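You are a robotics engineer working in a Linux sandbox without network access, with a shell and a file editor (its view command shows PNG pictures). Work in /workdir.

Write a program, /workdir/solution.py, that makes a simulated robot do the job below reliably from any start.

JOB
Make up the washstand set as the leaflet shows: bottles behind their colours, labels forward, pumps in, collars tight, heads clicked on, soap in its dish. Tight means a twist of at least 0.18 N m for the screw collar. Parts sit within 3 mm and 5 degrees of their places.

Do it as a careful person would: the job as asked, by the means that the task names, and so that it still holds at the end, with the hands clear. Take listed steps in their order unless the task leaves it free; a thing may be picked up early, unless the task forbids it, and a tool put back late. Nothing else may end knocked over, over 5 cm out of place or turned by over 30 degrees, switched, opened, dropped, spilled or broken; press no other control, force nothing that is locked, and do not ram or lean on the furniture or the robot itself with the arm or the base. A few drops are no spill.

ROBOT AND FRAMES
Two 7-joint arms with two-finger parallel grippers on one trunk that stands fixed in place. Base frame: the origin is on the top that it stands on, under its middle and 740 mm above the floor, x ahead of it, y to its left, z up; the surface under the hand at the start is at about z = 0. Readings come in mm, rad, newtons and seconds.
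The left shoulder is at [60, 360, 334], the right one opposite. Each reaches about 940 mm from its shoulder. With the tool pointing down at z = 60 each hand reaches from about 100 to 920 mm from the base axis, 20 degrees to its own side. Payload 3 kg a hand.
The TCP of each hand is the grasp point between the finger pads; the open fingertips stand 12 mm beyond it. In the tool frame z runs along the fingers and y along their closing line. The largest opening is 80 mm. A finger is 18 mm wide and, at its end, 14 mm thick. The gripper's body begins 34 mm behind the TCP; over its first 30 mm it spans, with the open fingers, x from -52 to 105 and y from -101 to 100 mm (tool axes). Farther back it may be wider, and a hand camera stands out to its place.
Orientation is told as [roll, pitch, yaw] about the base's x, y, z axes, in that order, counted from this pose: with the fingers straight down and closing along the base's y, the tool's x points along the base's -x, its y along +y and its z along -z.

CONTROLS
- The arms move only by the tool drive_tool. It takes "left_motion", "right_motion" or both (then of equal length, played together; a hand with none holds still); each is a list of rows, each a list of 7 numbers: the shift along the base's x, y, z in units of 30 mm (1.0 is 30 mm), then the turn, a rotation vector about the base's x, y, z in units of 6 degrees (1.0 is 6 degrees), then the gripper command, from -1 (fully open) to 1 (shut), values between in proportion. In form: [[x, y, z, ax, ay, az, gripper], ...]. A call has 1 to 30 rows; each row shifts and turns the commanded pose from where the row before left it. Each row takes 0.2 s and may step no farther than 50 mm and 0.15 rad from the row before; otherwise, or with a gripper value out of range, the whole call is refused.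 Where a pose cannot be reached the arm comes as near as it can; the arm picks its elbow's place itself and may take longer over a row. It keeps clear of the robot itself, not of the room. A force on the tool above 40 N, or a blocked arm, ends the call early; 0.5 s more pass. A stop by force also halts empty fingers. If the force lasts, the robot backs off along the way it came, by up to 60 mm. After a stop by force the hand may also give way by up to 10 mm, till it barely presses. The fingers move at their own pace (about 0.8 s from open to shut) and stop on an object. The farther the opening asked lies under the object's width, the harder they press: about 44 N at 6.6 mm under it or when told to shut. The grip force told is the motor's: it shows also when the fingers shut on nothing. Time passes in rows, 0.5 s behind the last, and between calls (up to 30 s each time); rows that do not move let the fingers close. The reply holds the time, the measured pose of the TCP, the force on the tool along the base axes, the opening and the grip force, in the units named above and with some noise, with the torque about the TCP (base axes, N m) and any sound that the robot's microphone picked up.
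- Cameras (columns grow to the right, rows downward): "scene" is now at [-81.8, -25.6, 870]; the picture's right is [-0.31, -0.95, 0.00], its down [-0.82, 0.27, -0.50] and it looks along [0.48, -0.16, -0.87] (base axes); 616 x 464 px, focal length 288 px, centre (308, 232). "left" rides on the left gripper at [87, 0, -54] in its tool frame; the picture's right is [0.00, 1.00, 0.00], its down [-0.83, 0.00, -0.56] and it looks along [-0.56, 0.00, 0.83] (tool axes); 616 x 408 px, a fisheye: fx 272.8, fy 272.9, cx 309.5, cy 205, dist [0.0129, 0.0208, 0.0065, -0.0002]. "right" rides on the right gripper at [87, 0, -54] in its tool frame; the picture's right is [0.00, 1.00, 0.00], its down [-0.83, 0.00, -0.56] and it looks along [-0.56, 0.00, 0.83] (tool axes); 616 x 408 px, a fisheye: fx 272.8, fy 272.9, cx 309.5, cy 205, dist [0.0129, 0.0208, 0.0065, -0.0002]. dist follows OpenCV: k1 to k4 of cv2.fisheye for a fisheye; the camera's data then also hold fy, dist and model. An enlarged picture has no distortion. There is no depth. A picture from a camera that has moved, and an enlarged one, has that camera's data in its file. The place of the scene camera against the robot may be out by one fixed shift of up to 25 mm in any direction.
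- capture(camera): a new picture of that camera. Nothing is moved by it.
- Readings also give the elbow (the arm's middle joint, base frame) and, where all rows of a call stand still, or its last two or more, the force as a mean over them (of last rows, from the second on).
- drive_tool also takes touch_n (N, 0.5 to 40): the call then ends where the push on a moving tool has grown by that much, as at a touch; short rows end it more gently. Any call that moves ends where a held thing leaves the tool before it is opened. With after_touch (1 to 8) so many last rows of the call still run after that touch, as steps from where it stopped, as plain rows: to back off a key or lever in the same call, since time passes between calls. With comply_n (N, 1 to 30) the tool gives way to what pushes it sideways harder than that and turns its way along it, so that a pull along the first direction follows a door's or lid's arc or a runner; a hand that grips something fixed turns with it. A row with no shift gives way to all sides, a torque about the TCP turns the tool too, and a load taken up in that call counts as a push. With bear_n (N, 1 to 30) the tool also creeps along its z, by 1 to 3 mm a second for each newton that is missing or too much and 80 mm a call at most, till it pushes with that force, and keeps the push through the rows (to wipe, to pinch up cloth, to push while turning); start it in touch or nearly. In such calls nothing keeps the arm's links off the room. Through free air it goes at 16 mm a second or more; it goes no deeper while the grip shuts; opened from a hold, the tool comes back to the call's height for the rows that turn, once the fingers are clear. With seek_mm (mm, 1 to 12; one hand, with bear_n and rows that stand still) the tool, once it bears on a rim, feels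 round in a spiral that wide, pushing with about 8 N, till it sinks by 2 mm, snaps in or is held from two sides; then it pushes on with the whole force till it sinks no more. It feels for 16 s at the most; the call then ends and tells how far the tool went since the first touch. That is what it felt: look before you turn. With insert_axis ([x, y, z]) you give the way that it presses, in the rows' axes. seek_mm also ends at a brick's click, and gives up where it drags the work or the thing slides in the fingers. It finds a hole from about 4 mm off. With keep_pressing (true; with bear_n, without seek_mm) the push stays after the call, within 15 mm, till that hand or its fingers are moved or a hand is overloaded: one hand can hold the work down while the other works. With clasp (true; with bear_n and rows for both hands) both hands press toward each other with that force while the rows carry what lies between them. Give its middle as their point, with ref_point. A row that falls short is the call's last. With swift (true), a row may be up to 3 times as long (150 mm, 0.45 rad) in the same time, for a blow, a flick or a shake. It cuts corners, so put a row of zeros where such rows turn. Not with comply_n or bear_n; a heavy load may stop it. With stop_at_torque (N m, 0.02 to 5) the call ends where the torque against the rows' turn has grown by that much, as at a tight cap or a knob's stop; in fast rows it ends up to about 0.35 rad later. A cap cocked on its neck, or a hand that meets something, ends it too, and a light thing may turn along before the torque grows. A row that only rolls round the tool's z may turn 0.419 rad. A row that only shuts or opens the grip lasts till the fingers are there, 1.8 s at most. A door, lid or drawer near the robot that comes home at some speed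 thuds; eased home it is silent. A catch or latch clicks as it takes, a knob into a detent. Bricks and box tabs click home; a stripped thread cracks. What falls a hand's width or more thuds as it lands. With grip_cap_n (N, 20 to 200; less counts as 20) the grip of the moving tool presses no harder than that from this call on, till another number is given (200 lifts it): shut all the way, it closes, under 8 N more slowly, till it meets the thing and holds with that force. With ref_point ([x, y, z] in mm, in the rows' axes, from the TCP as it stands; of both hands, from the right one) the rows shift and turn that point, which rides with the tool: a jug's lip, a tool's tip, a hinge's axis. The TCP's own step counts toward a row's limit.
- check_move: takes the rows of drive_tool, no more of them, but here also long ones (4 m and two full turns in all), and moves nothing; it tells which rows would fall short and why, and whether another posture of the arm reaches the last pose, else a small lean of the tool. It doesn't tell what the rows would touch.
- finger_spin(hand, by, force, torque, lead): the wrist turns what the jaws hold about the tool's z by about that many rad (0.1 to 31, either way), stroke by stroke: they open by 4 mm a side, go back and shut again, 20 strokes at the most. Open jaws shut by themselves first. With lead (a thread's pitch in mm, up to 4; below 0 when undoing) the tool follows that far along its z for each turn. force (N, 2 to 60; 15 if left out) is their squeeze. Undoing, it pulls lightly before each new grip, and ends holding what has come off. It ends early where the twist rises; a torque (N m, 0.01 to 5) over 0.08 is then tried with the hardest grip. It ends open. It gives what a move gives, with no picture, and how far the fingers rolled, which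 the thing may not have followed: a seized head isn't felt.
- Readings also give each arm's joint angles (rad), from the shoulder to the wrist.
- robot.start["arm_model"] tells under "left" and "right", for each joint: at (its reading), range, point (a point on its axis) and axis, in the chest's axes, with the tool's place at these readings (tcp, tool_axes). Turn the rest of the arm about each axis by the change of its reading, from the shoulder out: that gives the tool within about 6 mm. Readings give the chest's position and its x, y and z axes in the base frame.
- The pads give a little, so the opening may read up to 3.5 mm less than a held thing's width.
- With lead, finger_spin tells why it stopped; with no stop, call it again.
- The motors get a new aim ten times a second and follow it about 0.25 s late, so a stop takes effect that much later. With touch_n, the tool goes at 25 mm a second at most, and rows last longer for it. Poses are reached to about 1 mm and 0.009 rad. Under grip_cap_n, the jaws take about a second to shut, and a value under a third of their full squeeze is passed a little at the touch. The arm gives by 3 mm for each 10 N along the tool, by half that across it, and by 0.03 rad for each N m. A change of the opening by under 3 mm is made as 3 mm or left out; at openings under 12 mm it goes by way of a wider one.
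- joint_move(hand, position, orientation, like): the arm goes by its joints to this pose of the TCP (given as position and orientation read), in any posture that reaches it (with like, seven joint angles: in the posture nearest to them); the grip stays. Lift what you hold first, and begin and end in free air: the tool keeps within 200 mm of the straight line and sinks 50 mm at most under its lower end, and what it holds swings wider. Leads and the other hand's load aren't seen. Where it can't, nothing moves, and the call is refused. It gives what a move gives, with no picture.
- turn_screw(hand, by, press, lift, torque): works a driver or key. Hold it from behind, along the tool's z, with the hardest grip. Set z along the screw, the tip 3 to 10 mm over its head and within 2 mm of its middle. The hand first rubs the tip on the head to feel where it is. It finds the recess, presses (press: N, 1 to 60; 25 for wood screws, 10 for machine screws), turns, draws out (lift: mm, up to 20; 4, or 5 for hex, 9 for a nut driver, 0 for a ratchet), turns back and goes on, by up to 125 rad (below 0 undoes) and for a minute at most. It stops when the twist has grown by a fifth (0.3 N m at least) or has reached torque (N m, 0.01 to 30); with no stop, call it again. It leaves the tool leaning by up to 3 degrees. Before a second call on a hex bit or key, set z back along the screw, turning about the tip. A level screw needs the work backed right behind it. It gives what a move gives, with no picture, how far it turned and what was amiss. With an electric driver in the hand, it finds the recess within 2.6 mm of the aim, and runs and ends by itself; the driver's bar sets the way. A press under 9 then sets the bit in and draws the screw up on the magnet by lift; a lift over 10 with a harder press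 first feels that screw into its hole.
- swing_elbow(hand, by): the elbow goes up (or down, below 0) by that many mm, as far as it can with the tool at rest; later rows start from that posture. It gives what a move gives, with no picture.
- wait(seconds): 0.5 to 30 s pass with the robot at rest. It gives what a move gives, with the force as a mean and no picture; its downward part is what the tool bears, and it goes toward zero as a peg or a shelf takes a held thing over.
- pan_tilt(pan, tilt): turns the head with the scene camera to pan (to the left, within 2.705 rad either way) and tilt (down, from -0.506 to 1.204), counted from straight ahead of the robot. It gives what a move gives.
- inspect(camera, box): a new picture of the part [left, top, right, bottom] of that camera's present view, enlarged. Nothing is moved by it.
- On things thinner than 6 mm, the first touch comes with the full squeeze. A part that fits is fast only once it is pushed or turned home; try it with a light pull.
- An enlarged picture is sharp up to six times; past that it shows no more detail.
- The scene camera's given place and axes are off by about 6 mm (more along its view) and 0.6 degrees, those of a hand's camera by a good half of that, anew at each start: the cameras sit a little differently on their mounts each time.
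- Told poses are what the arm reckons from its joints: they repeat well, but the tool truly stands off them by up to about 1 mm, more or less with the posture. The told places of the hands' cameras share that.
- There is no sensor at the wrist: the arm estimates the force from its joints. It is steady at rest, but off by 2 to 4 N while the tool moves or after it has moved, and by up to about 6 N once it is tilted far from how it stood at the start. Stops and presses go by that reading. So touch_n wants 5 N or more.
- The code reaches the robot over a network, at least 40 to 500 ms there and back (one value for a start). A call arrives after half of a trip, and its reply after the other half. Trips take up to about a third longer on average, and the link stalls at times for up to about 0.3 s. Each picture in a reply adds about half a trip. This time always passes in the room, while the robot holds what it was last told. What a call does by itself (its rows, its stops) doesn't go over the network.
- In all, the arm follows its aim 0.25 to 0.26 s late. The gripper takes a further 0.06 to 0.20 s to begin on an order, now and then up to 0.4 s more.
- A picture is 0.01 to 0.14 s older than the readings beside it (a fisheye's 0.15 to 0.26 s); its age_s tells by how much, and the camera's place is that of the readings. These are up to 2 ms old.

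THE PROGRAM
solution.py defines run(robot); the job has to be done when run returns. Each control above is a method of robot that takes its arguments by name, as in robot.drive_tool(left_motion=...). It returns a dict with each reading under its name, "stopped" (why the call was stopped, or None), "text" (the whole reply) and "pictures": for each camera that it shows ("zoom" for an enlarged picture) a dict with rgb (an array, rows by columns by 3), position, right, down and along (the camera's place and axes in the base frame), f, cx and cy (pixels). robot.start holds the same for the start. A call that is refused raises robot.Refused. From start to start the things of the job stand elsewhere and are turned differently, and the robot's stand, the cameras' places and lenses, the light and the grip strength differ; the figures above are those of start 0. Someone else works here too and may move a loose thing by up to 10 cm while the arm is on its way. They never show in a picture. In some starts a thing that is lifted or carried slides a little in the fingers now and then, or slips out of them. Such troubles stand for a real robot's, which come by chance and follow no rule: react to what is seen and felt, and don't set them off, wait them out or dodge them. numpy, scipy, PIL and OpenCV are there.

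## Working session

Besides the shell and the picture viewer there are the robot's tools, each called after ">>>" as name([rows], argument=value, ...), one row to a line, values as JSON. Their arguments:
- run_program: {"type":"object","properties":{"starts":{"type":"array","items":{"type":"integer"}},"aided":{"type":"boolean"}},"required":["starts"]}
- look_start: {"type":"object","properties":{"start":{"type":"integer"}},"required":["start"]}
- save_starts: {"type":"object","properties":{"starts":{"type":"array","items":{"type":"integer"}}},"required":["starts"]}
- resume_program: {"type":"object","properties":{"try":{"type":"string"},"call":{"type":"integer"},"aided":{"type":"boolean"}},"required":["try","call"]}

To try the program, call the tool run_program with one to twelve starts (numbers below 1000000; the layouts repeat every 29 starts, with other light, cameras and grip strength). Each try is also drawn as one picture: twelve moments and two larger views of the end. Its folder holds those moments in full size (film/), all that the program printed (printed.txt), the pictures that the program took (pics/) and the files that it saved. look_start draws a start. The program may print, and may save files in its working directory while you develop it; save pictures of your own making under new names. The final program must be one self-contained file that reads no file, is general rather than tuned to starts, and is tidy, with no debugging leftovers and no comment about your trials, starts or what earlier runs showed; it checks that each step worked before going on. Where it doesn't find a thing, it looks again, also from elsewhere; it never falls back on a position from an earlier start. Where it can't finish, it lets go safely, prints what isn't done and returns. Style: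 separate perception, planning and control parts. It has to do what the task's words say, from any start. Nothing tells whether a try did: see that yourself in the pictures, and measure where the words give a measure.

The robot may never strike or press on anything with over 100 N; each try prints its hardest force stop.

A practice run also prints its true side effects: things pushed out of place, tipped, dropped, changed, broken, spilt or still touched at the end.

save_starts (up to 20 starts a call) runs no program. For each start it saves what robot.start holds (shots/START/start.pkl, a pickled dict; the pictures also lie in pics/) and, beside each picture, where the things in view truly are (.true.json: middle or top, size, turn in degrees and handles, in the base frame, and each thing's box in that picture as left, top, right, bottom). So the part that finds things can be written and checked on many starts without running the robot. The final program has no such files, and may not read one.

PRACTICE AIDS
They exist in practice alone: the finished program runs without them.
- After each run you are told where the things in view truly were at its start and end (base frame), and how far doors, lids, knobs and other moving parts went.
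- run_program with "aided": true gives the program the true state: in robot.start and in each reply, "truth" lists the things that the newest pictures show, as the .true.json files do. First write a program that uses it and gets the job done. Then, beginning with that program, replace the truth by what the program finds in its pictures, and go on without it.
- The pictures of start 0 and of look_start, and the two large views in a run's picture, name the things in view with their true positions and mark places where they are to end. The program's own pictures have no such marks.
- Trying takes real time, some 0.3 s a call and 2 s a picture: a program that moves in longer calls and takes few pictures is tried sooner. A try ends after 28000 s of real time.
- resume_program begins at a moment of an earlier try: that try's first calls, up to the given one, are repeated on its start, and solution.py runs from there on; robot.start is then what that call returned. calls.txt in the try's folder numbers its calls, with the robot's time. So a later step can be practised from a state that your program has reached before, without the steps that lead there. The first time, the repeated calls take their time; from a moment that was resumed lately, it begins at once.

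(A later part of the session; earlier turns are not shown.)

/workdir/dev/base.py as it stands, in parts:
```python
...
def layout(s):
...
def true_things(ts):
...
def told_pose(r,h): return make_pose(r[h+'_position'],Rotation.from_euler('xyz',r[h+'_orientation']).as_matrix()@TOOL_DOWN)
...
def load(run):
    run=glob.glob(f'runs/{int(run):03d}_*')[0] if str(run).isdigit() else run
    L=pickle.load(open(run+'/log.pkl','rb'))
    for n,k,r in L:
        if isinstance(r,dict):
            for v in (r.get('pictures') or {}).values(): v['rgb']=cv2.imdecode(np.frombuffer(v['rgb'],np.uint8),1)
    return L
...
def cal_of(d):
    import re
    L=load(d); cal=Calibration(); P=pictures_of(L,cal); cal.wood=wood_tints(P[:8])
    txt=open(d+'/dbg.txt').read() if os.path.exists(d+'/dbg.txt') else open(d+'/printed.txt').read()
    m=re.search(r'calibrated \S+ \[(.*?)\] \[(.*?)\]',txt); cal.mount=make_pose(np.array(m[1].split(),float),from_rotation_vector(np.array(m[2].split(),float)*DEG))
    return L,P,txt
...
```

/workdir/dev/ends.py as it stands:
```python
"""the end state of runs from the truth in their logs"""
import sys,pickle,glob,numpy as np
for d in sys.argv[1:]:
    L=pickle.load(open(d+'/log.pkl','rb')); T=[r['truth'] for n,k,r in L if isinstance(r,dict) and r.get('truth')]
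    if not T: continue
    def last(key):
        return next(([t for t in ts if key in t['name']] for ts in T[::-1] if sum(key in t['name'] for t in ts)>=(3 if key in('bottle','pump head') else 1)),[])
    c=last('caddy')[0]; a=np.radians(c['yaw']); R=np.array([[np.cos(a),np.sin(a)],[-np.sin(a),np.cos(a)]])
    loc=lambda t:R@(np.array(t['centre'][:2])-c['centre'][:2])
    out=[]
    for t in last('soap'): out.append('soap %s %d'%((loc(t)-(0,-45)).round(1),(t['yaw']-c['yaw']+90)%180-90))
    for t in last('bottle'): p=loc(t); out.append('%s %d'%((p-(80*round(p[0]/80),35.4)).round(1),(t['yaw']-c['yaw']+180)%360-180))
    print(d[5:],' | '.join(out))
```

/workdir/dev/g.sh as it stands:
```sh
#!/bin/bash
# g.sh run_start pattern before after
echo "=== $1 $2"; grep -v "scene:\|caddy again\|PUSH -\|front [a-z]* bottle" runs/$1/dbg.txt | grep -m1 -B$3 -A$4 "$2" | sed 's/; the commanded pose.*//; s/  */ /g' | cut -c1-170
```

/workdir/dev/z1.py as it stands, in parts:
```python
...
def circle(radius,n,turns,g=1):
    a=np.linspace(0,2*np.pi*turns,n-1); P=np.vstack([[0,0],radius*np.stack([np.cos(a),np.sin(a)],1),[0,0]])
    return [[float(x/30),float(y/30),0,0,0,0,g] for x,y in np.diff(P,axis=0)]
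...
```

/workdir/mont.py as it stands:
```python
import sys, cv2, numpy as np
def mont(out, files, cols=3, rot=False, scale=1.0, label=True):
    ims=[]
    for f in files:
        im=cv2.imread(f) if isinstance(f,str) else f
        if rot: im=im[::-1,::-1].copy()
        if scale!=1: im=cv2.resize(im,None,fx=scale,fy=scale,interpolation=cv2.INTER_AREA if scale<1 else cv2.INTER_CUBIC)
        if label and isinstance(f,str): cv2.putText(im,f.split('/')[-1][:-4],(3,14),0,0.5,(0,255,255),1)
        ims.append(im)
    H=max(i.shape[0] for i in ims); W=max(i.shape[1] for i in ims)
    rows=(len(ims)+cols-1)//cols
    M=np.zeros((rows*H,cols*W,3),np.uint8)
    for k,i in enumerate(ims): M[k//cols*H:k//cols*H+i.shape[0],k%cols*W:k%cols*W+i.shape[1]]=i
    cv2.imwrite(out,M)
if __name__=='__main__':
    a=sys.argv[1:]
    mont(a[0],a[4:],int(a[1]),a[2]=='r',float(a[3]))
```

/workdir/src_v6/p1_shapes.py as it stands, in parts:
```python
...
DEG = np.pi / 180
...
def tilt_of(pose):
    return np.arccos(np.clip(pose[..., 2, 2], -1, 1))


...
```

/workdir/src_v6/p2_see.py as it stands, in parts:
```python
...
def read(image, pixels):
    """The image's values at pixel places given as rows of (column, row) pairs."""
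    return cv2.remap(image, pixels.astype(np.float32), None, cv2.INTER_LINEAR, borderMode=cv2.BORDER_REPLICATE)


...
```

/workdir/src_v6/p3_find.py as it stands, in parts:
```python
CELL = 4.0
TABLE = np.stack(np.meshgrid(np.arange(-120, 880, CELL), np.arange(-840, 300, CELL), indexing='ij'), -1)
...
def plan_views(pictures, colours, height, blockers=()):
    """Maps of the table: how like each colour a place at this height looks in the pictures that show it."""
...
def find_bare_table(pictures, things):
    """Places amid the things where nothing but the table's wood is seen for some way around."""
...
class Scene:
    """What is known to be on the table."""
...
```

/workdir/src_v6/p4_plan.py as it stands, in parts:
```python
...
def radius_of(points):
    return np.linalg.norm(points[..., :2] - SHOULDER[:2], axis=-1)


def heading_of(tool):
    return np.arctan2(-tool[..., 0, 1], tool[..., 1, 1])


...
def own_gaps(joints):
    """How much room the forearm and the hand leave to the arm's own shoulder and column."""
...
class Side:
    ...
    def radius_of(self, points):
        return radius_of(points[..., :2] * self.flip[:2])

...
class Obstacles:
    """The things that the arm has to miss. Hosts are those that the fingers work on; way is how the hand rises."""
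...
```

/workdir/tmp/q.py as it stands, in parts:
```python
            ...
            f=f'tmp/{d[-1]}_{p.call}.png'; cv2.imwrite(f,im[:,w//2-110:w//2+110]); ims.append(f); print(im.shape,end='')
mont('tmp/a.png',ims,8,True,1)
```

```bash
cd /workdir; python3 dev/ends.py runs/044_*; bash dev/g.sh 044_start129 TROUBLE 8 3; grep -n "TROUBLE" runs/044_start129/dbg.txt | cut -c1-200; grep -n -i "stop" runs/044_start127/dbg.txt | grep -v "force on the tool\|torque grew" | cut -c1-220 | head
```

```text
044_start120 soap [-0.5  1. ] 0 | [-1.2 -1.2] 0 | [-1.2 -1.4] -1 | [-0.2  0.4] 0
044_start121 soap [0.5 0.2] 0 | [ 0.3 -1. ] 0 | [-0.7 -0.6] 0 | [-0.3  0. ] 0
044_start123 soap [1.  0.4] 0 | [-1.1 -0.7] 0 | [0.4 0.1] -1 | [0.4 0.7] 0
044_start127 soap [ 0.8 -0.2] -1 | [-0.3 -0.4] 0 | [ 0.1 -0.9] 0 | [ 0.4 -1.4] 0
044_start129 soap [0.2 2. ] 1 | [ 0.6 -1. ] 0 | [-1.4  0.6] 0 | [-0.4  0.2] 0
044_start131 soap [ 0.2 -1.1] 0 | [ 0.4 -0.9] -2 | [ 0.6 -0.3] -1 | [ 0.8 -1.7] -1
044_start134 soap [0.6 0.8] 1 | [-0.1 -0.6] -1 | [ 0.4 -1.2] -1 | [-0.2 -0.9] 0
044_start140 soap [1.  1.8] 0 | [-0.8 -0.7] 0 | [-0.5  0.7] 0 | [ 0.6 -0.9] -1
044_start143 soap [-2.2  1.6] -1 | [ 0.7 -0.6] -1 | [ 0.8 -0.5] -1 | [-0.5  0. ] 0
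044_start144 soap [1.2 0.2] 0 | [0.9 1.1] 0 | [-0.  -0.4] -1 | [-0.6 -0.5] -2
=== 044_start129 TROUBLE
[489] REFUSED joint_move it found no way there; nothing moved
[490] drive_tool: right hand out of reach, approached as far as the arm can: row 2 (row 2: the arm would meet the robot's body; short by 4.0 mm and 0.0 rad)
[491] REFUSED joint_move it found no way there; nothing moved
[492] REFUSED joint_move it found no way there; nothing moved
[494] REFUSED joint_move it found no way there; nothing moved
[495] drive_tool: right hand out of reach, approached as far as the arm can: row 1 (row 1: the arm would meet the robot's body; short by 4.0 mm and 0.017 rad)
[496] take collar score 0.96 sharp 0.98 seen 1.0 moved 0.6 |err [ 0.3 -0.9 0.1] tilt 0.0/0
[498] drive_tool: right hand out of reach, approached as far as the arm can: row 1 (row 1: the arm would meet the robot's body; short by 6.0 mm and 0.0 rad)
[498] TROUBLE the arm fell short
[499] drive_tool: right hand out of reach, approached as far as the arm can: row 4 (row 4: joint 4 at its end (1 is at the shoulder); short by 7.0 mm and 0.0 rad)
[521] lean yellow bottle 0.8 1 0.8 1
[523] lean green bottle 0.76 2 0.76 2
131:[498] TROUBLE the arm fell short
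162:[605] TROUBLE the arm fell short
91:[274] stroke 903 32 STOP Tz 0.19 dz 0.4 true yaw -42.0 113.0
94:[298] stroke 1036 3 STOP Tz -0.06 dz 0.0 true yaw -168.0 112.0
96:[304] stroke 1042 6 STOP Tz -0.06 dz -0.1 true yaw -171.0 112.0
97:[308] stroke 1047 2 STOP Tz -0.14 dz -0.3 true yaw -171.0 112.0
107:[337] stroke 10 10 STOP Tz 0.23 dz 0.3 true yaw -1.0 119.0
113:[390] stroke 918 29 STOP Tz -0.08 dz -0.0 true yaw 175.0 114.0
120:[435] stroke 1204 30 STOP Tz 0.02 dz 0.0 true yaw -98.0 112.0
122:[441] stroke 1212 9 STOP Tz -0.02 dz -0.1 true yaw -100.0 112.0
123:[445] stroke 1226 13 STOP Tz 0.03 dz -0.3 true yaw -103.0 112.0
138:[528] stroke 956 21 STOP Tz -0.18 dz -0.5 true yaw 173.0 113.0
```

```bash
cd /workdir && cat dev/truth.py; bash dev/g.sh 044_start131 TROUBLE 10 12
```

```text
def true_of(part,pose,truth):
    key={'pump':'insert','head':'pump head'}.get(part.name,part.name.replace(' bottle',' pump bottle'))
    ts=[t for t in truth or [] if key in t['name']]; m=place(pose,part.shape.middle)
    return min(ts,key=lambda t:np.linalg.norm(np.array(t['centre'])-m)) if ts else None
def vs_truth(part,pose):
    t=true_of(part,pose,_REC.truth)
    if not t: return ''
    m=place(pose,{'pump':(0,0,-35.5),'head':(0,-11.5,12),'collar':(0,0,9.2)}.get(part.name,part.shape.middle))
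    y='' if part.kind and not part.kind.look_alike else f" yaw {wrap(np.degrees(yaw_of(pose))-t['yaw'],180 if part.name in('soap','stand') else 360):.1f}"
    return f"|err {(m-t['centre']).round(1)}{y} tilt {tilt_of(pose)/DEG:.1f}/{t['tilt']}"
def dbg_scene(w):
    seen={}
    for n,k,r in _REC.log:
        if isinstance(r,dict):
            for t in r.get('truth') or []: seen[t['name'],tuple(t['centre'])]=t
    if not seen: return
    old,_REC.truth=_REC.truth,list(seen.values())
    dbg('scene:','; '.join(t.name+vs_truth(t,t.pose)[4:].split(' tilt')[0] for t in w.scene.things if t.name not in('mast','arm foot','wall','robot')),w.colours); _REC.truth=old
def near_truth(key,xy):
    ts=[t for t in _REC.truth or [] if key in t['name']]
    return min(ts,key=lambda t:np.linalg.norm(np.array(t['centre'][:2])-xy)) if ts else {'yaw':np.nan,'centre':[np.nan]*3,'foot_top_z':[np.nan]*2,'tilt':0}
def dbg_stroke(arm,tight,total,turned,through,want):
    if total>6.2*np.pi or not through:
        t=near_truth('collar',tight[:2,3]); dbg('stroke',round(total/DEG),round(turned/DEG),'' if through else 'STOP','Tz',arm.told('torque')[2],'dz',round(arm.tool[2,3]-want[2,3],1),'true yaw',t['yaw'],t['foot_top_z'][0])
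def dbg_push(arm,start,deep):
    h=near_truth('pump head',start[:2,3]); snap='snap' in arm.reading['text']
    if snap or arm.reading['stopped'] or globals().get('LOUD') or start[2,3]-deep[2,3]>23: dbg('PUSH','SNAP' if snap else '-','cmd',(deep-start)[:3,3],'moved',(arm.tool-start)[:3,3],'F',arm.told('force'),'head z',h['centre'][2],'tilt',h['tilt'],'lean',round(np.degrees(np.arccos(-start[2,2]))))
=== 044_start131 TROUBLE
[664] touch at 8.8
[671] drive_tool: heard: snap
[671] PUSH SNAP cmd [ -1.3 -0.1 -14. ] moved [ 0.2 -0.2 -8.7] F [-0.1, 0.7, 18.2] head z 159.0 tilt 1 lean 20
[676] check head score 0.85 sharp 0.96 seen 1.0 shift [0.35 0.21 0.36] tilt 1.2 spin -0.3 |err [-0.6 1.2 0.1] yaw -0.4 tilt 1.2/0
[676] == soap cost 18.4 lean 15 t 1292.7 
[682] take soap score 0.97 sharp 0.98 seen 1.0 moved 1.8 |err [0.5 0.2 0.9] yaw 0.3 tilt 0.1/0
[686] width 61.7 62 18.4
[695] REFUSED joint_move it found no way there; nothing moved
[705] held soap score 0.99 sharp 0.98 seen 0.92 slip [ 1.04 1.74 -3.44] 2.7 |err [ 0.7 -0.6 0.4] yaw -0.1 tilt 2.6/2
[705] host caddy score 0.86 sharp 0.86 seen 0.32 moved [ 1.16 -0.15 0.07] |err [ 1.1 -0.1 0.2] yaw -0.3 tilt 0.1/0
[705] TROUBLE the soap sits badly in the fingers
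[709] REFUSED joint_move it found no way there; nothing moved
[723] held soap score 1.0 sharp 0.99 seen 0.92 slip [ 0.06 -0.83 -1.94] 2.3 |err [0. 1.2 1. ] yaw -0.2 tilt 2.1/3
[724] aside soap [184. -72. 0.] 0
[726] touch at 0.3
[746] lean yellow bottle 0.59 4 0.59 4
[748] lean green bottle 0.66 0 0.66 0
[750] lean purple bottle 0.72 1 0.72 1
[750] == soap cost 15.4 lean 41 t 1431.6 
[755] take soap score 0.99 sharp 1.0 seen 1.0 moved 2.1 |err [-0.4 -0.2 0.7] yaw 0.2 tilt 0.1/0
[759] width 61.7 62 18.2
[766] held soap score 1.0 sharp 1.0 seen 0.78 slip [-1.15 -0.87 0.03] 0.6 |err [-0.8 0.5 0. ] yaw -0.6 tilt 0.9/0
[766] host caddy score 0.29 sharp 1.0 seen 0.07 moved [-1.52 0.18 0.02] |err [-0.4 0.1 0.2] yaw -0.1 tilt 0.1/0
```

```bash
cd /workdir && for s in 143 129 140 144; do echo "== $s"; grep -A40 "== soap" runs/044_start$s/dbg.txt | grep "soap\|host\|touch" | sed 's/  */ /g' | cut -c1-170 | tail -9; done; grep -n "DISH\|^SOAP\|^SOAPS\|LEDGE" src/p1b_models.py; sed -n '/^CADDY/,/^[A-Z_]* = Shape/p' src/p1b_models.py | head -30; sed -n '/^class Kind/,$p' src/p1b_models.py
```

```text
== 143
[788] == soap cost 13.8 lean 25 t 1404.6 
[792] take soap score 0.99 sharp 1.0 seen 1.0 moved 1.6 |err [-0.4 0.3 0.7] yaw -0.6 tilt 0.1/0
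[811] held soap score 0.99 sharp 1.0 seen 1.0 slip [ 0.05 0.27 -0.1 ] 0.6 |err [-1.2 0.6 0. ] yaw 0.3 tilt 0.3/0
[811] host caddy score 0.86 sharp 0.86 seen 0.32 moved [ 0.3 0.09 -0.1 ] |err [ 0.4 0.4 -0.1] yaw -0.4 tilt 0.1/0
[815] touch at -0.4
[818] host caddy score 0.95 sharp 0.95 seen 0.32 moved [ 0.16 0.07 -0.21] |err [ 0.6 0.4 -0.3] yaw -0.6 tilt 0.1/0
[818] check soap score 1.0 sharp 1.0 seen 0.64 shift [1.17 0.92 1.01] tilt 0.3 spin -0.3 |err [-0.5 0.5 0.8] yaw 0.1 tilt 0.3/0
[830] host caddy score 0.87 sharp 0.87 seen 0.26 moved [-0.27 -0.16 0.11] |err [ 0.3 0.3 -0.2] yaw -0.4 tilt 0.2/0
[830] check soap score 0.94 sharp 0.98 seen 0.72 shift [1.82 0.66 0.11] tilt 0.4 spin -0.6 |err [-0.3 -0.1 0.1] yaw 0.0 tilt 0.4/0
== 129
[964] == soap cost 14.2 lean 3 t 1683.5 
[971] take soap score 1.0 sharp 1.0 seen 1.0 moved 1.5 |err [-0.1 -0. 0.6] yaw -0.3 tilt 0.0/0
[992] held soap score 0.99 sharp 1.0 seen 0.87 slip [-0.73 -0.55 -5.93] 0.7 |err [-0.5 -0.8 0.8] yaw -0.5 tilt 0.6/1
[992] host caddy score 0.8 sharp 0.9 seen 0.22 moved [-0.87 -0.08 -0.02] |err [-1.6 -0.7 -0. ] yaw 0.3 tilt 0.0/0
[995] touch at 0.5
[998] host caddy score 0.64 sharp 0.67 seen 0.24 moved [ 0.37 -0.78 -0.01] |err [-1.3 -1.5 -0. ] yaw 0.1 tilt 0.0/0
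[998] check soap score 1.0 sharp 1.0 seen 0.67 shift [-0.7 1. 0.78] tilt 0.4 spin 0.4 |err [ 0.1 -0.7 0.8] yaw -0.5 tilt 0.4/0
[1008] host caddy score 1.0 sharp 1.0 seen 0.25 moved [0.61 0.33 0.1 ] |err [-0.7 -1.2 0.1] yaw 0.3 tilt 0.1/0
[1008] check soap score 0.97 sharp 1.0 seen 0.77 shift [-1.32 0.58 0.77] tilt 0.7 spin 0.2 |err [ 0. -0.4 0.9] yaw -0.5 tilt 0.7/0
== 140
[602] take soap score 1.0 sharp 1.0 seen 1.0 moved 1.8 |err [-0.4 -1.2 0.4] yaw -0.1 tilt 0.1/0
[613] held soap score 0.99 sharp 1.0 seen 0.87 slip [-0.09 -0.63 0.29] 0.5 |err [-1.6 -0. 0.6] yaw 0.1 tilt 0.5/0
[613] host caddy score 0.88 sharp 0.88 seen 0.31 moved [1.62 0.22 0.05] |err [-0.1 -0.5 0.2] yaw 0.3 tilt 0.1/0
[616] touch at 0.8
[619] host caddy score 0.69 sharp 0.72 seen 0.24 moved [-1.26 -0.29 -0.11] |err [-1.3 -0.8 0.1] yaw 0.1 tilt 0.1/0
[619] check soap score 1.0 sharp 1.0 seen 0.67 shift [ 1.43 -0.58 0.48] tilt 0.4 spin -0.1 |err [-1.8 -0.6 0.6] yaw 0.1 tilt 0.4/0
[631] host caddy score 0.44 sharp 0.95 seen 0.12 moved [-0.38 0.62 0.02] |err [-1.7 -0.2 0.1] yaw 0.2 tilt 0.1/0
[631] host caddy score 0.44 sharp 0.95 seen 0.12 moved [-0.38 0.62 0.02] |err [-1.7 -0.2 0.1] yaw 0.2 tilt 0.1/0
[631] check soap score 0.98 sharp 1.0 seen 0.56 shift [ 1.74 -0.32 0.52] tilt 0.5 spin 0.1 |err [-1.7 0.1 0.7] yaw 0.3 tilt 0.5/0
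== 144
[664] held soap score 0.97 sharp 0.99 seen 0.89 slip [-0.18 0.04 -7.17] 4.6 |err [-0.6 -0.1 1.1] yaw -0.3 tilt 4.6/5
[664] host caddy score 0.84 sharp 0.84 seen 0.34 moved [-0.56 0.66 0.05] |err [-0.7 0.3 0.3] yaw -0.6 tilt 0.1/0
[666] held soap score 0.99 sharp 1.0 seen 0.9 slip [ 0.02 0.4 -0.33] 0.3 |err [-0.2 0.4 0.3] yaw -0.7 tilt 0.4/1
[666] host caddy score 0.9 sharp 0.9 seen 0.32 moved [ 0.08 -0.14 -0.02] |err [-0.6 0.1 0.3] yaw -0.5 tilt 0.2/0
[670] touch at 0.0
[673] host caddy score 0.67 sharp 0.67 seen 0.27 moved [ 0.12 -0.04 -0.07] |err [-0.5 0.1 0.2] yaw -0.5 tilt 0.2/0
[673] check soap score 1.0 sharp 1.0 seen 0.64 shift [0.87 1.71 0.09] tilt 0.2 spin 0.1 |err [-0.2 0.3 0.4] yaw -0.4 tilt 0.2/0
[683] host caddy score 0.87 sharp 0.95 seen 0.23 moved [ 0.26 -0.67 0.04] |err [-0.3 -0.6 0.3] yaw -0.4 tilt 0.2/0
[683] check soap score 0.98 sharp 1.0 seen 0.74 shift [0.66 1.5 0.42] tilt 0.5 spin 0.0 |err [-0.1 -0.6 0.8] yaw -0.4 tilt 0.5/0
32:MARK_Y, BLOCK_TOP, LEDGE_TOP = -2.0, 36.0, 18.2
33:DISH = np.array([0.0, -45.0, 12.0])
42:    pieces=[], boxes=[box(122, (-6.3, 73), (0, BLOCK_TOP)), box(122, (-73, -6.3), (0, LEDGE_TOP))],
43:    creases=np.vstack([rectangle(0, 33.35, 122, 39.65, BLOCK_TOP)[1:], rectangle(0, -49, 122, 24, LEDGE_TOP)[[0, 1, 3]],
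44:                       rectangle(*DISH[:2], 34.65, 23.7, LEDGE_TOP),
64:SOAP = Shape(pieces=[rounded_box(31.05, 20.1, 0, 23.8, 5.2)], boxes=[box(31, 20, (0, 24))])
131:SOAPS = Kind(
CADDY = Shape(
    pieces=[], boxes=[box(122, (-6.3, 73), (0, BLOCK_TOP)), box(122, (-73, -6.3), (0, LEDGE_TOP))],
    creases=np.vstack([rectangle(0, 33.35, 122, 39.65, BLOCK_TOP)[1:], rectangle(0, -49, 122, 24, LEDGE_TOP)[[0, 1, 3]],
                       rectangle(*DISH[:2], 34.65, 23.7, LEDGE_TOP),
                       *[rectangle(x, POCKET_Y, 28.2, 28.2, BLOCK_TOP) for x in POCKET_X]]))
BOTTLE = Shape(
class Kind:
    """How parts of one sort look, lie and may be gripped."""
    name: str
    shape: Shape
    colours: tuple
    number: int              # of each colour
    spots: list              # it is searched for as a spot at such a height and of such a radius
    grip_height: float       # of the pads' middle on the upright part
    tip_floor: float         # the fingertips stay above this height on it
    grips: list              # on it: the hand's heading (degrees), width, y of the pads' middle, cost
    holds: list              # on a fallen part: the pads' middle, their closing line, width
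    downs: list              # the directions of it that can point down when it rests, the usual one first
    symmetry: int            # the part fits its place after a turn by this many degrees; 0: after any
    look_alike: int          # its outline is the same after a turn by this many degrees; 0: after any
    squeeze: float           # N
    rights: int = 0          # let go with a tilt of up to so many degrees, it falls onto its foot
    bore: float = 0.0        # the radius of the opening in its foot
    leans: tuple = LEANS     # of the hand on the upright part
    lift: float = HOVER      # it is taken up straight by so many mm


BOTTLES = Kind(
    'bottle', BOTTLE, BOTTLE_COLOURS, number=1, spots=[(60, 28)], grip_height=82, tip_floor=72,
    grips=[(heading, 52, 0, 0) for heading in (0, 90, 180, 270)],
    holds=[(height * UP, line, 52) for height in (80, 50, 20) for line in np.eye(3)[:2]],
    downs=[-UP, (1, 0, 0)], symmetry=360, look_alike=90, squeeze=26, rights=5)
INSERTS = Kind(
    'pump', INSERT, ('pale',), number=3, spots=[(17, 16), (108, 14)], grip_height=13.5, tip_floor=4.2,
    grips=[(heading, 14, 0, 0) for heading in ALL_ROUND],
    holds=[(17.5 * UP, (0, 1, 0), 14), (-19 * UP, (0, 1, 0), 15.6)],
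    downs=[(1, 0, -0.09), -UP], symmetry=0, look_alike=0, squeeze=24, leans=LEANS[:-1], lift=120)
COLLARS = Kind(
    'collar', COLLAR, ('black',), number=3, spots=[(17, 16)], grip_height=15, tip_floor=3.5,
    grips=[(heading, 32, 0, 0) for heading in ALL_ROUND],
    holds=[(12 * UP, line, 32) for line in ring(1, 0, 12)[:6]] + [(9.2 * UP, UP, 18.4)],
    downs=[-UP, UP, (1, 0, 0)], symmetry=0, look_alike=0, squeeze=22, rights=35, bore=13.3)
HEADS = Kind(
    'head', HEAD, ('black',), number=3, spots=COLLARS.spots, grip_height=17, tip_floor=3.5,
    grips=[(side + off, 25.4, 0, (off / 25) ** 2) for side in (90, 270) for off in range(-36, 37, 12)]
    + [(side, 49, -11.7, 8) for side in (0, 180)],
    holds=[((0, -11.7, 15), (0, 1, 0), 49), (17 * UP, (1, 0, 0), 25.4), (11.85 * UP, UP, 23.7)],
    downs=[-UP, UP, (0, -0.47, -0.88), (0.96, -0.28, 0), (-0.96, -0.28, 0),
           (0.88, -0.28, -0.37), (-0.88, -0.28, -0.37)],
    symmetry=360, look_alike=360, squeeze=48, rights=15, bore=4.2)
SOAPS = Kind(
    'soap', SOAP, ('pink',), number=1, spots=[(17, 24)], grip_height=20, tip_floor=11,
    grips=[(side, 62, y, abs(y) / 4) for side in (90, 270) for y in (-8, -4, 0, 4, 8)]
    + [(side, 40, 0, 0) for side in (0, 180)],
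    holds=[(14 * UP, (1, 0, 0), 62), (11.9 * UP, UP, 23.8)],
    downs=[-UP, (0, 1, 0)], symmetry=180, look_alike=180, squeeze=20, rights=25, leans=(-25, -15, -6, -3) + LEANS)


@dataclass(eq=False)
class Thing:
    name: str
    shape: Shape
    pose: np.ndarray
    colour: str = None
    kind: Kind = None
    seated: bool = False     # it is in its place in the set
    fast: bool = False       # it is screwed tight or clicked on
    front_known: bool = True

    @property
    def corners(self):
        return place(self.pose, box_corners(self.shape.bounds))

    @property
    def middle(self):
        return place(self.pose, self.shape.middle)

    @property
    def floor(self):
        return place(self.pose, np.vstack(self.shape.pieces))[:, 2].min()

    @property
    def upright(self):
        return tilt_of(self.pose) < 20 * DEG

    @property
    def screen(self):
        return self.pose, self.shape.boxes
```

```bash
cd /workdir && sed -n '121,175p' runs/044_start129/dbg.txt | grep -v "lean [a-z]* bottle\|scene:\|caddy again" | sed 's/right hand out of reach, approached as far as the arm can//; s/  */ /g' | cut -c1-150; grep -n "== collar" runs/044_start129/dbg.txt; grep -n "40 N\|force" runs/044_start127/dbg.txt | cut -c1-200 | head -5
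```

```text
[481] take collar score 0.84 sharp 0.93 seen 1.0 moved 5.2 |err [-0.1 -0.8 0.4] tilt 0.0/0
[487] REFUSED joint_move it found no way there; nothing moved
[489] REFUSED joint_move it found no way there; nothing moved
[490] drive_tool: : row 2 (row 2: the arm would meet the robot's body; short by 4.0 mm and 0.0 rad)
[491] REFUSED joint_move it found no way there; nothing moved
[492] REFUSED joint_move it found no way there; nothing moved
[494] REFUSED joint_move it found no way there; nothing moved
[495] drive_tool: : row 1 (row 1: the arm would meet the robot's body; short by 4.0 mm and 0.017 rad)
[496] take collar score 0.96 sharp 0.98 seen 1.0 moved 0.6 |err [ 0.3 -0.9 0.1] tilt 0.0/0
[498] drive_tool: : row 1 (row 1: the arm would meet the robot's body; short by 6.0 mm and 0.0 rad)
[498] TROUBLE the arm fell short
[499] drive_tool: : row 4 (row 4: joint 4 at its end (1 is at the shoulder); short by 7.0 mm and 0.0 rad)
[525] == collar cost 48.9 lean 11 t 876.5 DETOUR CRAMPED
[527] take collar score 0.82 sharp 0.92 seen 1.0 moved 1.1 |err [-0.7 -0.8 0.3] tilt 0.0/0
[535] REFUSED joint_move it found no way there; nothing moved
[536] REFUSED joint_move it found no way there; nothing moved
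[537] drive_tool: : row 1 (row 1: the arm would meet the robot's body; short by 3.0 mm and 0.017 rad)
[538] REFUSED joint_move it found no way there; nothing moved
[539] drive_tool: : row 1 (row 1: the arm would meet the robot's body; short by 16.0 mm and 0.105 rad)
[546] == collar cost 62.6 lean 11 t 913.6 DETOUR CRAMPED
[549] take collar score 0.82 sharp 0.92 seen 1.0 moved 0.6 |err [-0.2 -0.8 0.4] tilt 0.1/0
[558] REFUSED joint_move it found no way there; nothing moved
[559] REFUSED joint_move it found no way there; nothing moved
[560] drive_tool: : row 1 (row 1: the arm would meet the robot's body; short by 7.0 mm and 0.035 rad)
[568] == collar cost 75.1 lean 1 t 953.3 DETOUR CRAMPED
[571] take collar score 0.82 sharp 0.92 seen 1.0 moved 0.3 |err [-0.5 -0.8 0.3] tilt 0.1/0
[579] REFUSED joint_move it found no way there; nothing moved
[580] REFUSED joint_move it found no way there; nothing moved
[581] drive_tool: : row 1 (row 1: the arm would meet the robot's body; short by 5.0 mm and 0.052 rad)
[588] == collar cost 87.2 lean 11 t 994.6 DETOUR CRAMPED
[591] take collar score 0.83 sharp 0.94 seen 1.0 moved 0.4 |err [-0.1 -0.9 0.4] tilt 0.1/0
[600] REFUSED joint_move it found no way there; nothing moved
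[601] REFUSED joint_move it found no way there; nothing moved
[602] drive_tool: : row 1 (row 1: the arm would meet the robot's body; short by 7.0 mm and 0.035 rad)
[603] take collar score 0.94 sharp 0.98 seen 1.0 moved 0.5 |err [ 0.2 -0.9 0.2] tilt 0.1/0
[605] drive_tool: : row 1 (row 1: the arm would meet the robot's body; short by 7.0 mm and 0.0 rad)
[605] TROUBLE the arm fell short
[636] == collar cost 101.0 lean 1 t 1065.3 DETOUR CRAMPED
[638] take collar score 0.83 sharp 0.93 seen 1.0 moved 1.0 |err [-0.7 -0.5 0.3] tilt 0.1/0
[646] REFUSED joint_move it found no way there; nothing moved
[647] REFUSED joint_move it found no way there; nothing moved
[648] drive_tool: : row 1 (row 1: the arm would meet the robot's body; short by 5.0 mm and 0.052 rad)
[655] == collar cost 112.2 lean 11 t 1101.5 DETOUR CRAMPED
[658] take collar score 0.82 sharp 0.93 seen 1.0 moved 0.8 |err [-0.2 -1.1 0.4] tilt 0.1/0
[667] REFUSED joint_move it found no way there; nothing moved
22:[56] == collar cost 31.7 lean 20 t 82.6 DETOUR 
75:[232] == collar cost 8.0 lean 20 t 384.3  
95:[347] == collar cost 13.2 lean 41 t 582.3  
120:[477] == collar cost 39.2 lean 1 t 807.0 DETOUR CRAMPED
138:[525] == collar cost 48.9 lean 11 t 876.5 DETOUR CRAMPED
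145:[546] == collar cost 62.6 lean 11 t 913.6 DETOUR CRAMPED
150:[568] == collar cost 75.1 lean 1 t 953.3 DETOUR CRAMPED
155:[588] == collar cost 87.2 lean 11 t 994.6 DETOUR CRAMPED
168:[636] == collar cost 101.0 lean 1 t 1065.3 DETOUR CRAMPED
173:[655] == collar cost 112.2 lean 11 t 1101.5 DETOUR CRAMPED
178:[677] == collar cost 125.4 lean 1 t 1141.2 DETOUR CRAMPED
183:[697] == collar cost 136.8 lean 11 t 1181.8 DETOUR CRAMPED
190:[742] == collar cost 39.6 lean 22 t 1253.8 DETOUR CRAMPED
195:[753] == collar cost 54.8 lean 22 t 1291.1 DETOUR CRAMPED
204:[784] == collar cost 5.7 lean 0 t 1375.2  
153:[584] drive_tool: stopped in row 2 (right hand): the force on the tool passed its limit at 40 N (the readings are from after the stop); the commanded pose is now the measured one
```

```bash
cd /workdir && sed -n '18,32p;183,206p' runs/044_start129/dbg.txt | grep -v "lean [a-z]* bottle\|scene:\|caddy again" | sed 's/right hand out of reach, approached as far as the arm can//; s/  */ /g' | cut -c1-150; sed -n '148,158p' runs/044_start127/dbg.txt | sed 's/  */ /g' | cut -c1-170; python3 - <<'E'
exec(open('dev/base.py').read())
L=pickle.load(open('runs/044_start129/log.pkl','rb'))
st={}
for i,(n,k,r) in enumerate(L):
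    if isinstance(r,dict): st.update(r)
    if i in (486,487,490,495,497,498,539,560,581,602,605,752,753,760,762,764,766):
        q=np.array(st['right_joint angles']); print(i,n,q,np.array(st['right_position']).round(),'head',round(heading_of(told_pose(st,'right'))/DEG),'tilt',round(180-tilt_of(told_pose(st,'right'))/DEG),'own',own_gaps(q[None]).round(), 'w',st['right_grip_width'])
E
```

```text
[52] spot black 0 [ 292. -476. 17.] head 0.99 0.99 1.0 0 |err [-0.4 -0.5 -1.5] yaw 0.3 tilt 0.0/0
[54] spot black 0 [ 208. -620. 17.] collar 0.94 1.0 1.0 0 |err [-0.3 -0.3 0.5] tilt 0.0/0
[56] spot black 0 [ 180. -468. 17.] collar 0.74 0.96 1.0 0 |err [ 0.4 -0.4 -0.3] tilt 0.0/0
[56] == collar cost 31.7 lean 20 t 82.6 DETOUR 
[65] take collar score 0.91 sharp 0.99 seen 1.0 moved 0.3 |err [-0.6 -0.4 -0.4] tilt 0.0/0
[69] width 31.4 32 23.8
[74] REFUSED joint_move it found no way there; nothing moved
[87] REFUSED joint_move it found no way there; nothing moved
[98] held collar score 0.88 sharp 0.99 seen 0.74 slip [-0.32 0.11 0.71] 0.5 |err [-0.5 -1. 0.2] tilt 0.3/0
[99] aside collar [ 200. -296. 0.] 0
[101] touch at -0.3
[103] == yellow bottle cost 8.8 lean 20 t 156.5 
[112] take yellow bottle score 0.89 sharp 0.89 seen 1.0 moved 2.6 |err [ 0.8 0.4 -0.3] yaw -0.2 tilt 0.1/0
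[115] width 51.6 52 23.8
[697] == collar cost 136.8 lean 11 t 1181.8 DETOUR CRAMPED
[700] take collar score 0.83 sharp 0.94 seen 1.0 moved 0.1 |err [-0.3 -0.8 0.6] tilt 0.2/0
[709] REFUSED joint_move it found no way there; nothing moved
[710] REFUSED joint_move it found no way there; nothing moved
[711] drive_tool: : row 1 (row 1: the arm would meet the robot's body; short by 8.0 mm and 0.035 rad)
[719] == LEFT install
[742] calibrated 0.8803777544596013 [-2.18 -0.92 -0.52] [0.04 0.1 0.19] 4 |err [-0.8 -0.6 0.1] yaw 0.5 tilt 0.2/0
[742] == collar cost 39.6 lean 22 t 1253.8 DETOUR CRAMPED
[745] take collar score 1.0 sharp 1.0 seen 1.0 moved 0.4 |err [-0.2 -0.8 0.2] tilt 0.2/0
[747] REFUSED joint_move it found no way there; nothing moved
[751] REFUSED joint_move it found no way there; nothing moved
[752] drive_tool: left hand out of reach, approached as far as the arm can: row 2 (row 2: the arm would meet the robot's body; short by 16.0 mm and 0.
[753] == collar cost 54.8 lean 22 t 1291.1 DETOUR CRAMPED
[756] take collar score 1.0 sharp 1.0 seen 1.0 moved 0.4 |err [-0. -0.8 0. ] tilt 0.2/0
[759] REFUSED joint_move it found no way there; nothing moved
[762] REFUSED joint_move it found no way there; nothing moved
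[764] take collar score 0.84 sharp 0.96 seen 1.0 moved 0.4 |err [ 0. -1.2 -0. ] tilt 0.2/0
[768] width 31.0 32 23.9
[778] held collar score 0.76 sharp 1.0 seen 0.85 slip [-0.72 0.6 -2.05] 0.6 |err [-0.5 -1.1 -0.5] tilt 0.6/1
[780] aside collar [312. 40. 0.] 0
[782] touch at 0.1
[784] == collar cost 5.7 lean 0 t 1375.2 
[787] take collar score 0.9 sharp 0.93 seen 1.0 moved 4.5 |err [-1.1 0.3 0.1] tilt 0.0/0
[791] width 31.0 32 24.4
[569] held head score 0.95 sharp 1.0 seen 0.71 slip [-0.57 0.85 0.38] 0.6 |err [ 0.8 -0.9 0.7] yaw 0.4 tilt 0.7/0
[569] host pump score 0.77 sharp 0.84 seen 0.31 moved [0.18 0.33 0.01] |err [0.3 0.5 0.5] tilt 0.0/0
[572] touch at 8.3
[583] drive_tool: heard: snap
[583] PUSH SNAP cmd [ -2.5 -0.8 -22. ] moved [ 0.3 0. -7.9] F [-2.5, -0.1, 36.7] head z 159.0 tilt 0 lean 0
[584] drive_tool: stopped in row 2 (right hand): the force on the tool passed its limit at 40 N (the readings are from after the stop); the commanded pose is now the meas
[587] check head score 0.9 sharp 0.98 seen 1.0 shift [0.68 0. 0.51] tilt 0.6 spin 0.2 |err [ 0.4 -0.6 0.5] yaw 0.4 tilt 0.6/1
[587] == head cost 4.5 lean 0 t 1121.0 
[592] take head score 0.96 sharp 0.98 seen 1.0 moved 3.5 |err [-0.1 -0. 0.5] yaw 0.1 tilt 0.0/0
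[595] width 24.6 25.4 36.1
[601] held head score 0.94 sharp 1.0 seen 0.71 slip [-0.7 1.22 0.19] 0.9 |err [ 0.2 -0.4 0.7] yaw -0.0 tilt 0.9/0
486 joint_move [ 1.14  0.11 -0.1   2.83  2.82 -0.26  0.7 ] [ 192. -229.   79.] head -143 tilt 6 own [46.] w 47.6
487 joint_move [ 1.14  0.11 -0.1   2.83  2.82 -0.26  0.7 ] [ 192. -229.   79.] head -143 tilt 6 own [46.] w 47.6
490 drive_tool [ 1.06  0.16 -0.19  2.94  2.66 -0.09  0.63] [ 199. -284.   52.] head -139 tilt 4 own [13.] w 47.6
495 drive_tool [ 1.04  0.21 -0.19  2.96  2.55  0.03  0.68] [ 201. -284.   35.] head -136 tilt 1 own [10.] w 47.6
497 drive_tool [ 1.05  0.21 -0.2   2.95  2.56  0.04  0.67] [ 201. -284.   34.] head -136 tilt 1 own [11.] w 47.6
498 drive_tool [ 1.05  0.21 -0.2   2.95  2.55  0.04  0.67] [ 202. -284.   34.] head -136 tilt 1 own [11.] w 47.6
539 drive_tool [ 0.1   0.31  0.85  2.97  2.08 -0.32  1.24] [ 196. -292.   51.] head -135 tilt 11 own [26.] w 47.6
560 drive_tool [ 0.15  0.33  0.7   2.96  2.05 -0.21  1.26] [ 194. -293.   32.] head -141 tilt 10 own [35.] w 47.6
581 drive_tool [ 1.1   0.23 -0.23  2.96  2.52  0.06  0.68] [ 201. -283.   31.] head -133 tilt 1 own [11.] w 47.6
602 drive_tool [ 0.14  0.33  0.7   2.96  2.05 -0.21  1.25] [ 195. -293.   32.] head -141 tilt 10 own [35.] w 47.6
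605 drive_tool [ 0.14  0.33  0.7   2.96  2.05 -0.21  1.25] [ 195. -293.   32.] head -141 tilt 10 own [35.] w 47.6
752 drive_tool [ 0.5  -0.01 -1.9   1.3  -0.    1.85 -0.39] [ 149. -870.  625.] head -57 tilt 0 own [381.] w 47.6
753 joint_move [ 0.5  -0.01 -1.9   1.3  -0.    1.85 -0.39] [ 149. -870.  625.] head -57 tilt 0 own [381.] w 47.6
760 joint_move [ 0.5  -0.   -1.9   1.3  -0.    1.84 -0.4 ] [ 149. -870.  625.] head -57 tilt 0 own [381.] w 47.6
762 joint_move [ 0.5  -0.   -1.9   1.3  -0.    1.84 -0.4 ] [ 149. -870.  625.] head -57 tilt 0 own [381.] w 47.6
764 inspect [ 0.5  -0.01 -1.9   1.3  -0.    1.85 -0.39] [ 149. -870.  625.] head -57 tilt 0 own [381.] w 47.6
766 drive_tool [ 0.5  -0.01 -1.9   1.3  -0.    1.85 -0.39] [ 149. -870.  625.] head -57 tilt 0 own [381.] w 47.6
```

```bash
cd /workdir && sed -n '/^def find_bare_table/,/^def /p' src/p3_find.py; grep -n "^TABLE\|^def wood_tints" -A3 src/p2_see.py src/p3_find.py | head -30; sed -n '/^def top_view/,/^def /p' src/p3_find.py | head -40; grep -n "^def \|^class " src/p3_find.py src/p2_see.py
```

```text
def find_bare_table(pictures, things):
    """Places amid the things where nothing but the table's wood is seen for some way around."""
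    wood = plan_views(pictures, ('wood',), 0, [thing.screen for thing in things])[0]
    amid = np.zeros(wood.shape, np.uint8)
    cells = np.array([(thing.pose[:2, 3] - TABLE[0, 0]) / CELL for thing in things], np.int32)
    cv2.fillConvexPoly(amid, cv2.convexHull(cells[:, ::-1].copy()), 1)
    bare = cv2.erode(cv2.blur(wood, (5, 5)), np.ones((17, 17))) * amid
    return TABLE[::4, ::4][bare[::4, ::4] > 0.5]


def is_there(pictures, part):
src/p3_find.py:4:TABLE = np.stack(np.meshgrid(np.arange(-120, 880, CELL), np.arange(-840, 300, CELL), indexing='ij'), -1)
src/p3_find.py-5-ON_TABLE = (30, 30, 0.01, 1e-4, 1e-4, 0.3)       # the slack of a thing that stands on the table
src/p3_find.py-6-
src/p3_find.py-7-
--
src/p3_find.py:18:def wood_tints(pictures):
src/p3_find.py-19-    """The usual tints of the table, from the stretch before the arm where most of it is bare."""
src/p3_find.py-20-    points = table_points(0)[::7]
src/p3_find.py-21-    points = points[(abs(points[:, 0] - 330) < 230) & (abs(points[:, 1] + 280) < 330)]
src/p3_find.py:8:def table_points(height):
src/p3_find.py:12:def patch(x, y):
src/p3_find.py:18:def wood_tints(pictures):
src/p3_find.py:26:def plan_views(pictures, colours, height, blockers=()):
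src/p3_find.py:39:def match_pattern(terms, angles):
src/p3_find.py:55:def find_leaflet(pictures, blockers):
src/p3_find.py:65:def find_caddy(pictures, blockers):
src/p3_find.py:77:def find_stand(pictures, blockers):
src/p3_find.py:86:def on_caddy(points, things):
src/p3_find.py:91:def level_at(point, caddy):
src/p3_find.py:100:def find_spots(pictures, colour, height, radius, things):
src/p3_find.py:117:def find_bare_table(pictures, things):
src/p3_find.py:127:def is_there(pictures, part):
src/p3_find.py:135:def mark_colours(pictures, caddy):
src/p3_find.py:144:def side_patch(bottle, side, heights=(42, 60)):
src/p3_find.py:151:def label_signs(pictures, bottle, blockers):
src/p3_find.py:167:def label_side(signs):
src/p3_find.py:175:def resting_slack(kind, pose, height=1.0, tilt=0.01):
src/p3_find.py:182:def brightness(picture, points):
src/p3_find.py:186:def shows_bore(picture, kind, pose):
src/p3_find.py:192:def shows_stem(picture, pump):
src/p3_find.py:198:def identify(pictures, kinds, colour, spot, level, blockers):
src/p3_find.py:228:def fit_resting(picture, part, blockers):
src/p3_find.py:238:def lean_of(picture, bottle, blockers):
src/p3_find.py:250:def fit_held(picture, part, grasp, blockers):
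src/p3_find.py:269:class Scene:
src/p2_see.py:12:def ramp(values, low, high):
src/p2_see.py:39:def tints(rgb):
src/p2_see.py:44:def read(image, pixels):
src/p2_see.py:49:def to_pixels(lens, local):
src/p2_see.py:62:def crosses(start, ways, boxes):
src/p2_see.py:69:def blocked(eye, points, blockers):
src/p2_see.py:83:class Calibration:
src/p2_see.py:90:class Picture:
src/p2_see.py:133:def spread_along(edges, lengths, step):
src/p2_see.py:142:def outline(picture, shape, pose, count=180):
src/p2_see.py:165:def slid_onto(picture, shape, colour, pose, reach):
src/p2_see.py:178:class Edges:
src/p2_see.py:189:def find_edges(picture, shape, colour, pose, reach, blockers):
src/p2_see.py:229:class Fit:
src/p2_see.py:245:def fit_pose(pictures, shape, colour, pose, slack, blockers=(), reaches=COARSE + FINE,
```

View /workdir/runs/044_start129/film.png

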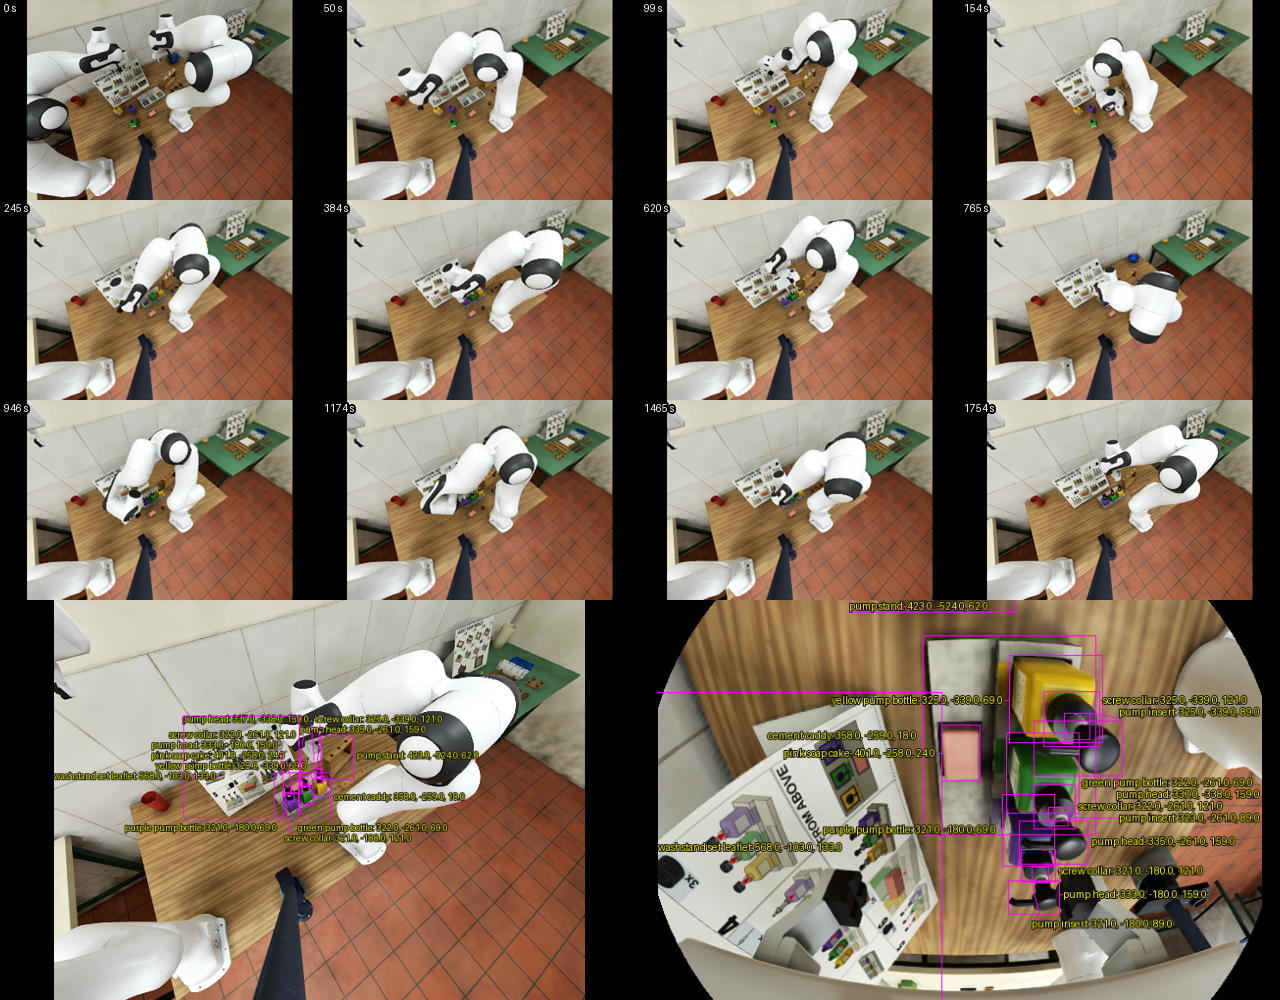

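```bash
cd /workdir && sed -n 1,37p src/p3_find.py && cat > tmp/k3.py <<'E'
exec(open('dev/base.py').read())
ims=[]
for d in sys.argv[1:]:
    k=int(d.split('start')[1])%29
    L,P,txt=cal_of(d); wide=[p for p in P[:8]]
    sc=Scene(); sc.things+=true_things(layout(k))
    for t in sc.things:
        if t.name in('leaflet','stand','wall'): t.colour='pale'
    things=[t for t in sc.things if t.kind or t.colour]
    bare=find_bare_table(wide,things)
    wood=plan_views(wide,('wood',),0,[t.screen for t in things])[0]
    im=cv2.cvtColor((np.clip(wood,0,1)*200).astype(np.uint8),cv2.COLOR_GRAY2BGR); im=cv2.resize(im,None,fx=1.5,fy=1.5)
    px=lambda p:tuple(int(v) for v in ((np.array(p[:2])-TABLE[0,0])/CELL*1.5)[::-1])
    allp=Obstacles(sc).all; room=cKDTree(allp[allp[:,2]<300,:2]).query(bare)[0]
    for p in allp[allp[:,2]<60][::3]: cv2.circle(im,px(p),0,(255,80,0),-1)
    for p,r in zip(bare,room): cv2.circle(im,px(p),1,(0,0,255) if r>50 else (0,200,255),-1)
    im=im[::-1,::-1].copy(); cv2.putText(im,str(k),(5,20),0,0.7,(0,255,0),2); ims.append(im)
    print(k,len(bare),(room>50).sum(),((room>50)&(radius_of(bare)>280)).sum())
while len(ims)%3: ims.append(ims[0]*0)
cv2.imwrite('tmp/a.png',np.vstack([np.hstack(ims[i:i+3]) for i in range(0,len(ims),3)]))
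E
python3 tmp/k3.py runs/044_start{129,131,143,140,127,134}
```

```text
CELL = 4.0
TABLE = np.stack(np.meshgrid(np.arange(-120, 880, CELL), np.arange(-840, 300, CELL), indexing='ij'), -1)
ON_TABLE = (30, 30, 0.01, 1e-4, 1e-4, 0.3)       # the slack of a thing that stands on the table


def table_points(height):
    return np.dstack([TABLE, np.full(TABLE.shape[:2], height)]).reshape(-1, 3)


def patch(x, y):
    """Points all over a rectangle, given by its spans."""
    (left, near), (right, far) = box(x, y, 0)[:, :2]
    return sheet((left, near), np.array((right - left, 0)), np.array((0, far - near)), (2, 2))


def wood_tints(pictures):
    """The usual tints of the table, from the stretch before the arm where most of it is bare."""
    points = table_points(0)[::7]
    points = points[(abs(points[:, 0] - 330) < 230) & (abs(points[:, 1] + 280) < 330)]
    return np.median(np.vstack([read(tints(picture.rgb), picture.project(points[picture.shows(points)])[None])[0]
                                for picture in pictures if picture.shows(points).any()]), 0)


def plan_views(pictures, colours, height, blockers=()):
    """Maps of the table: how like each colour a place at this height looks in the pictures that show it."""
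    points = table_points(height)
    sums, weights = np.zeros((len(colours),) + TABLE.shape[:2]), 1e-9
    for picture in pictures:
        sights = points - picture.eye
        weight = picture.shows(points, blockers) * (sights[:, 2] / (sights ** 2).sum(1)) ** 2 * 1e5
        weight, pixels = weight.reshape(TABLE.shape[:2]), picture.project(points).reshape(TABLE.shape)
        sums += [weight * read(picture.map(colour), pixels) for colour in colours]
        weights += weight
    return (sums / weights).astype(np.float32)

13 126 28 11
15 163 53 16
27 189 90 87
24 390 194 110
11 391 249 171
18 282 151 104
```

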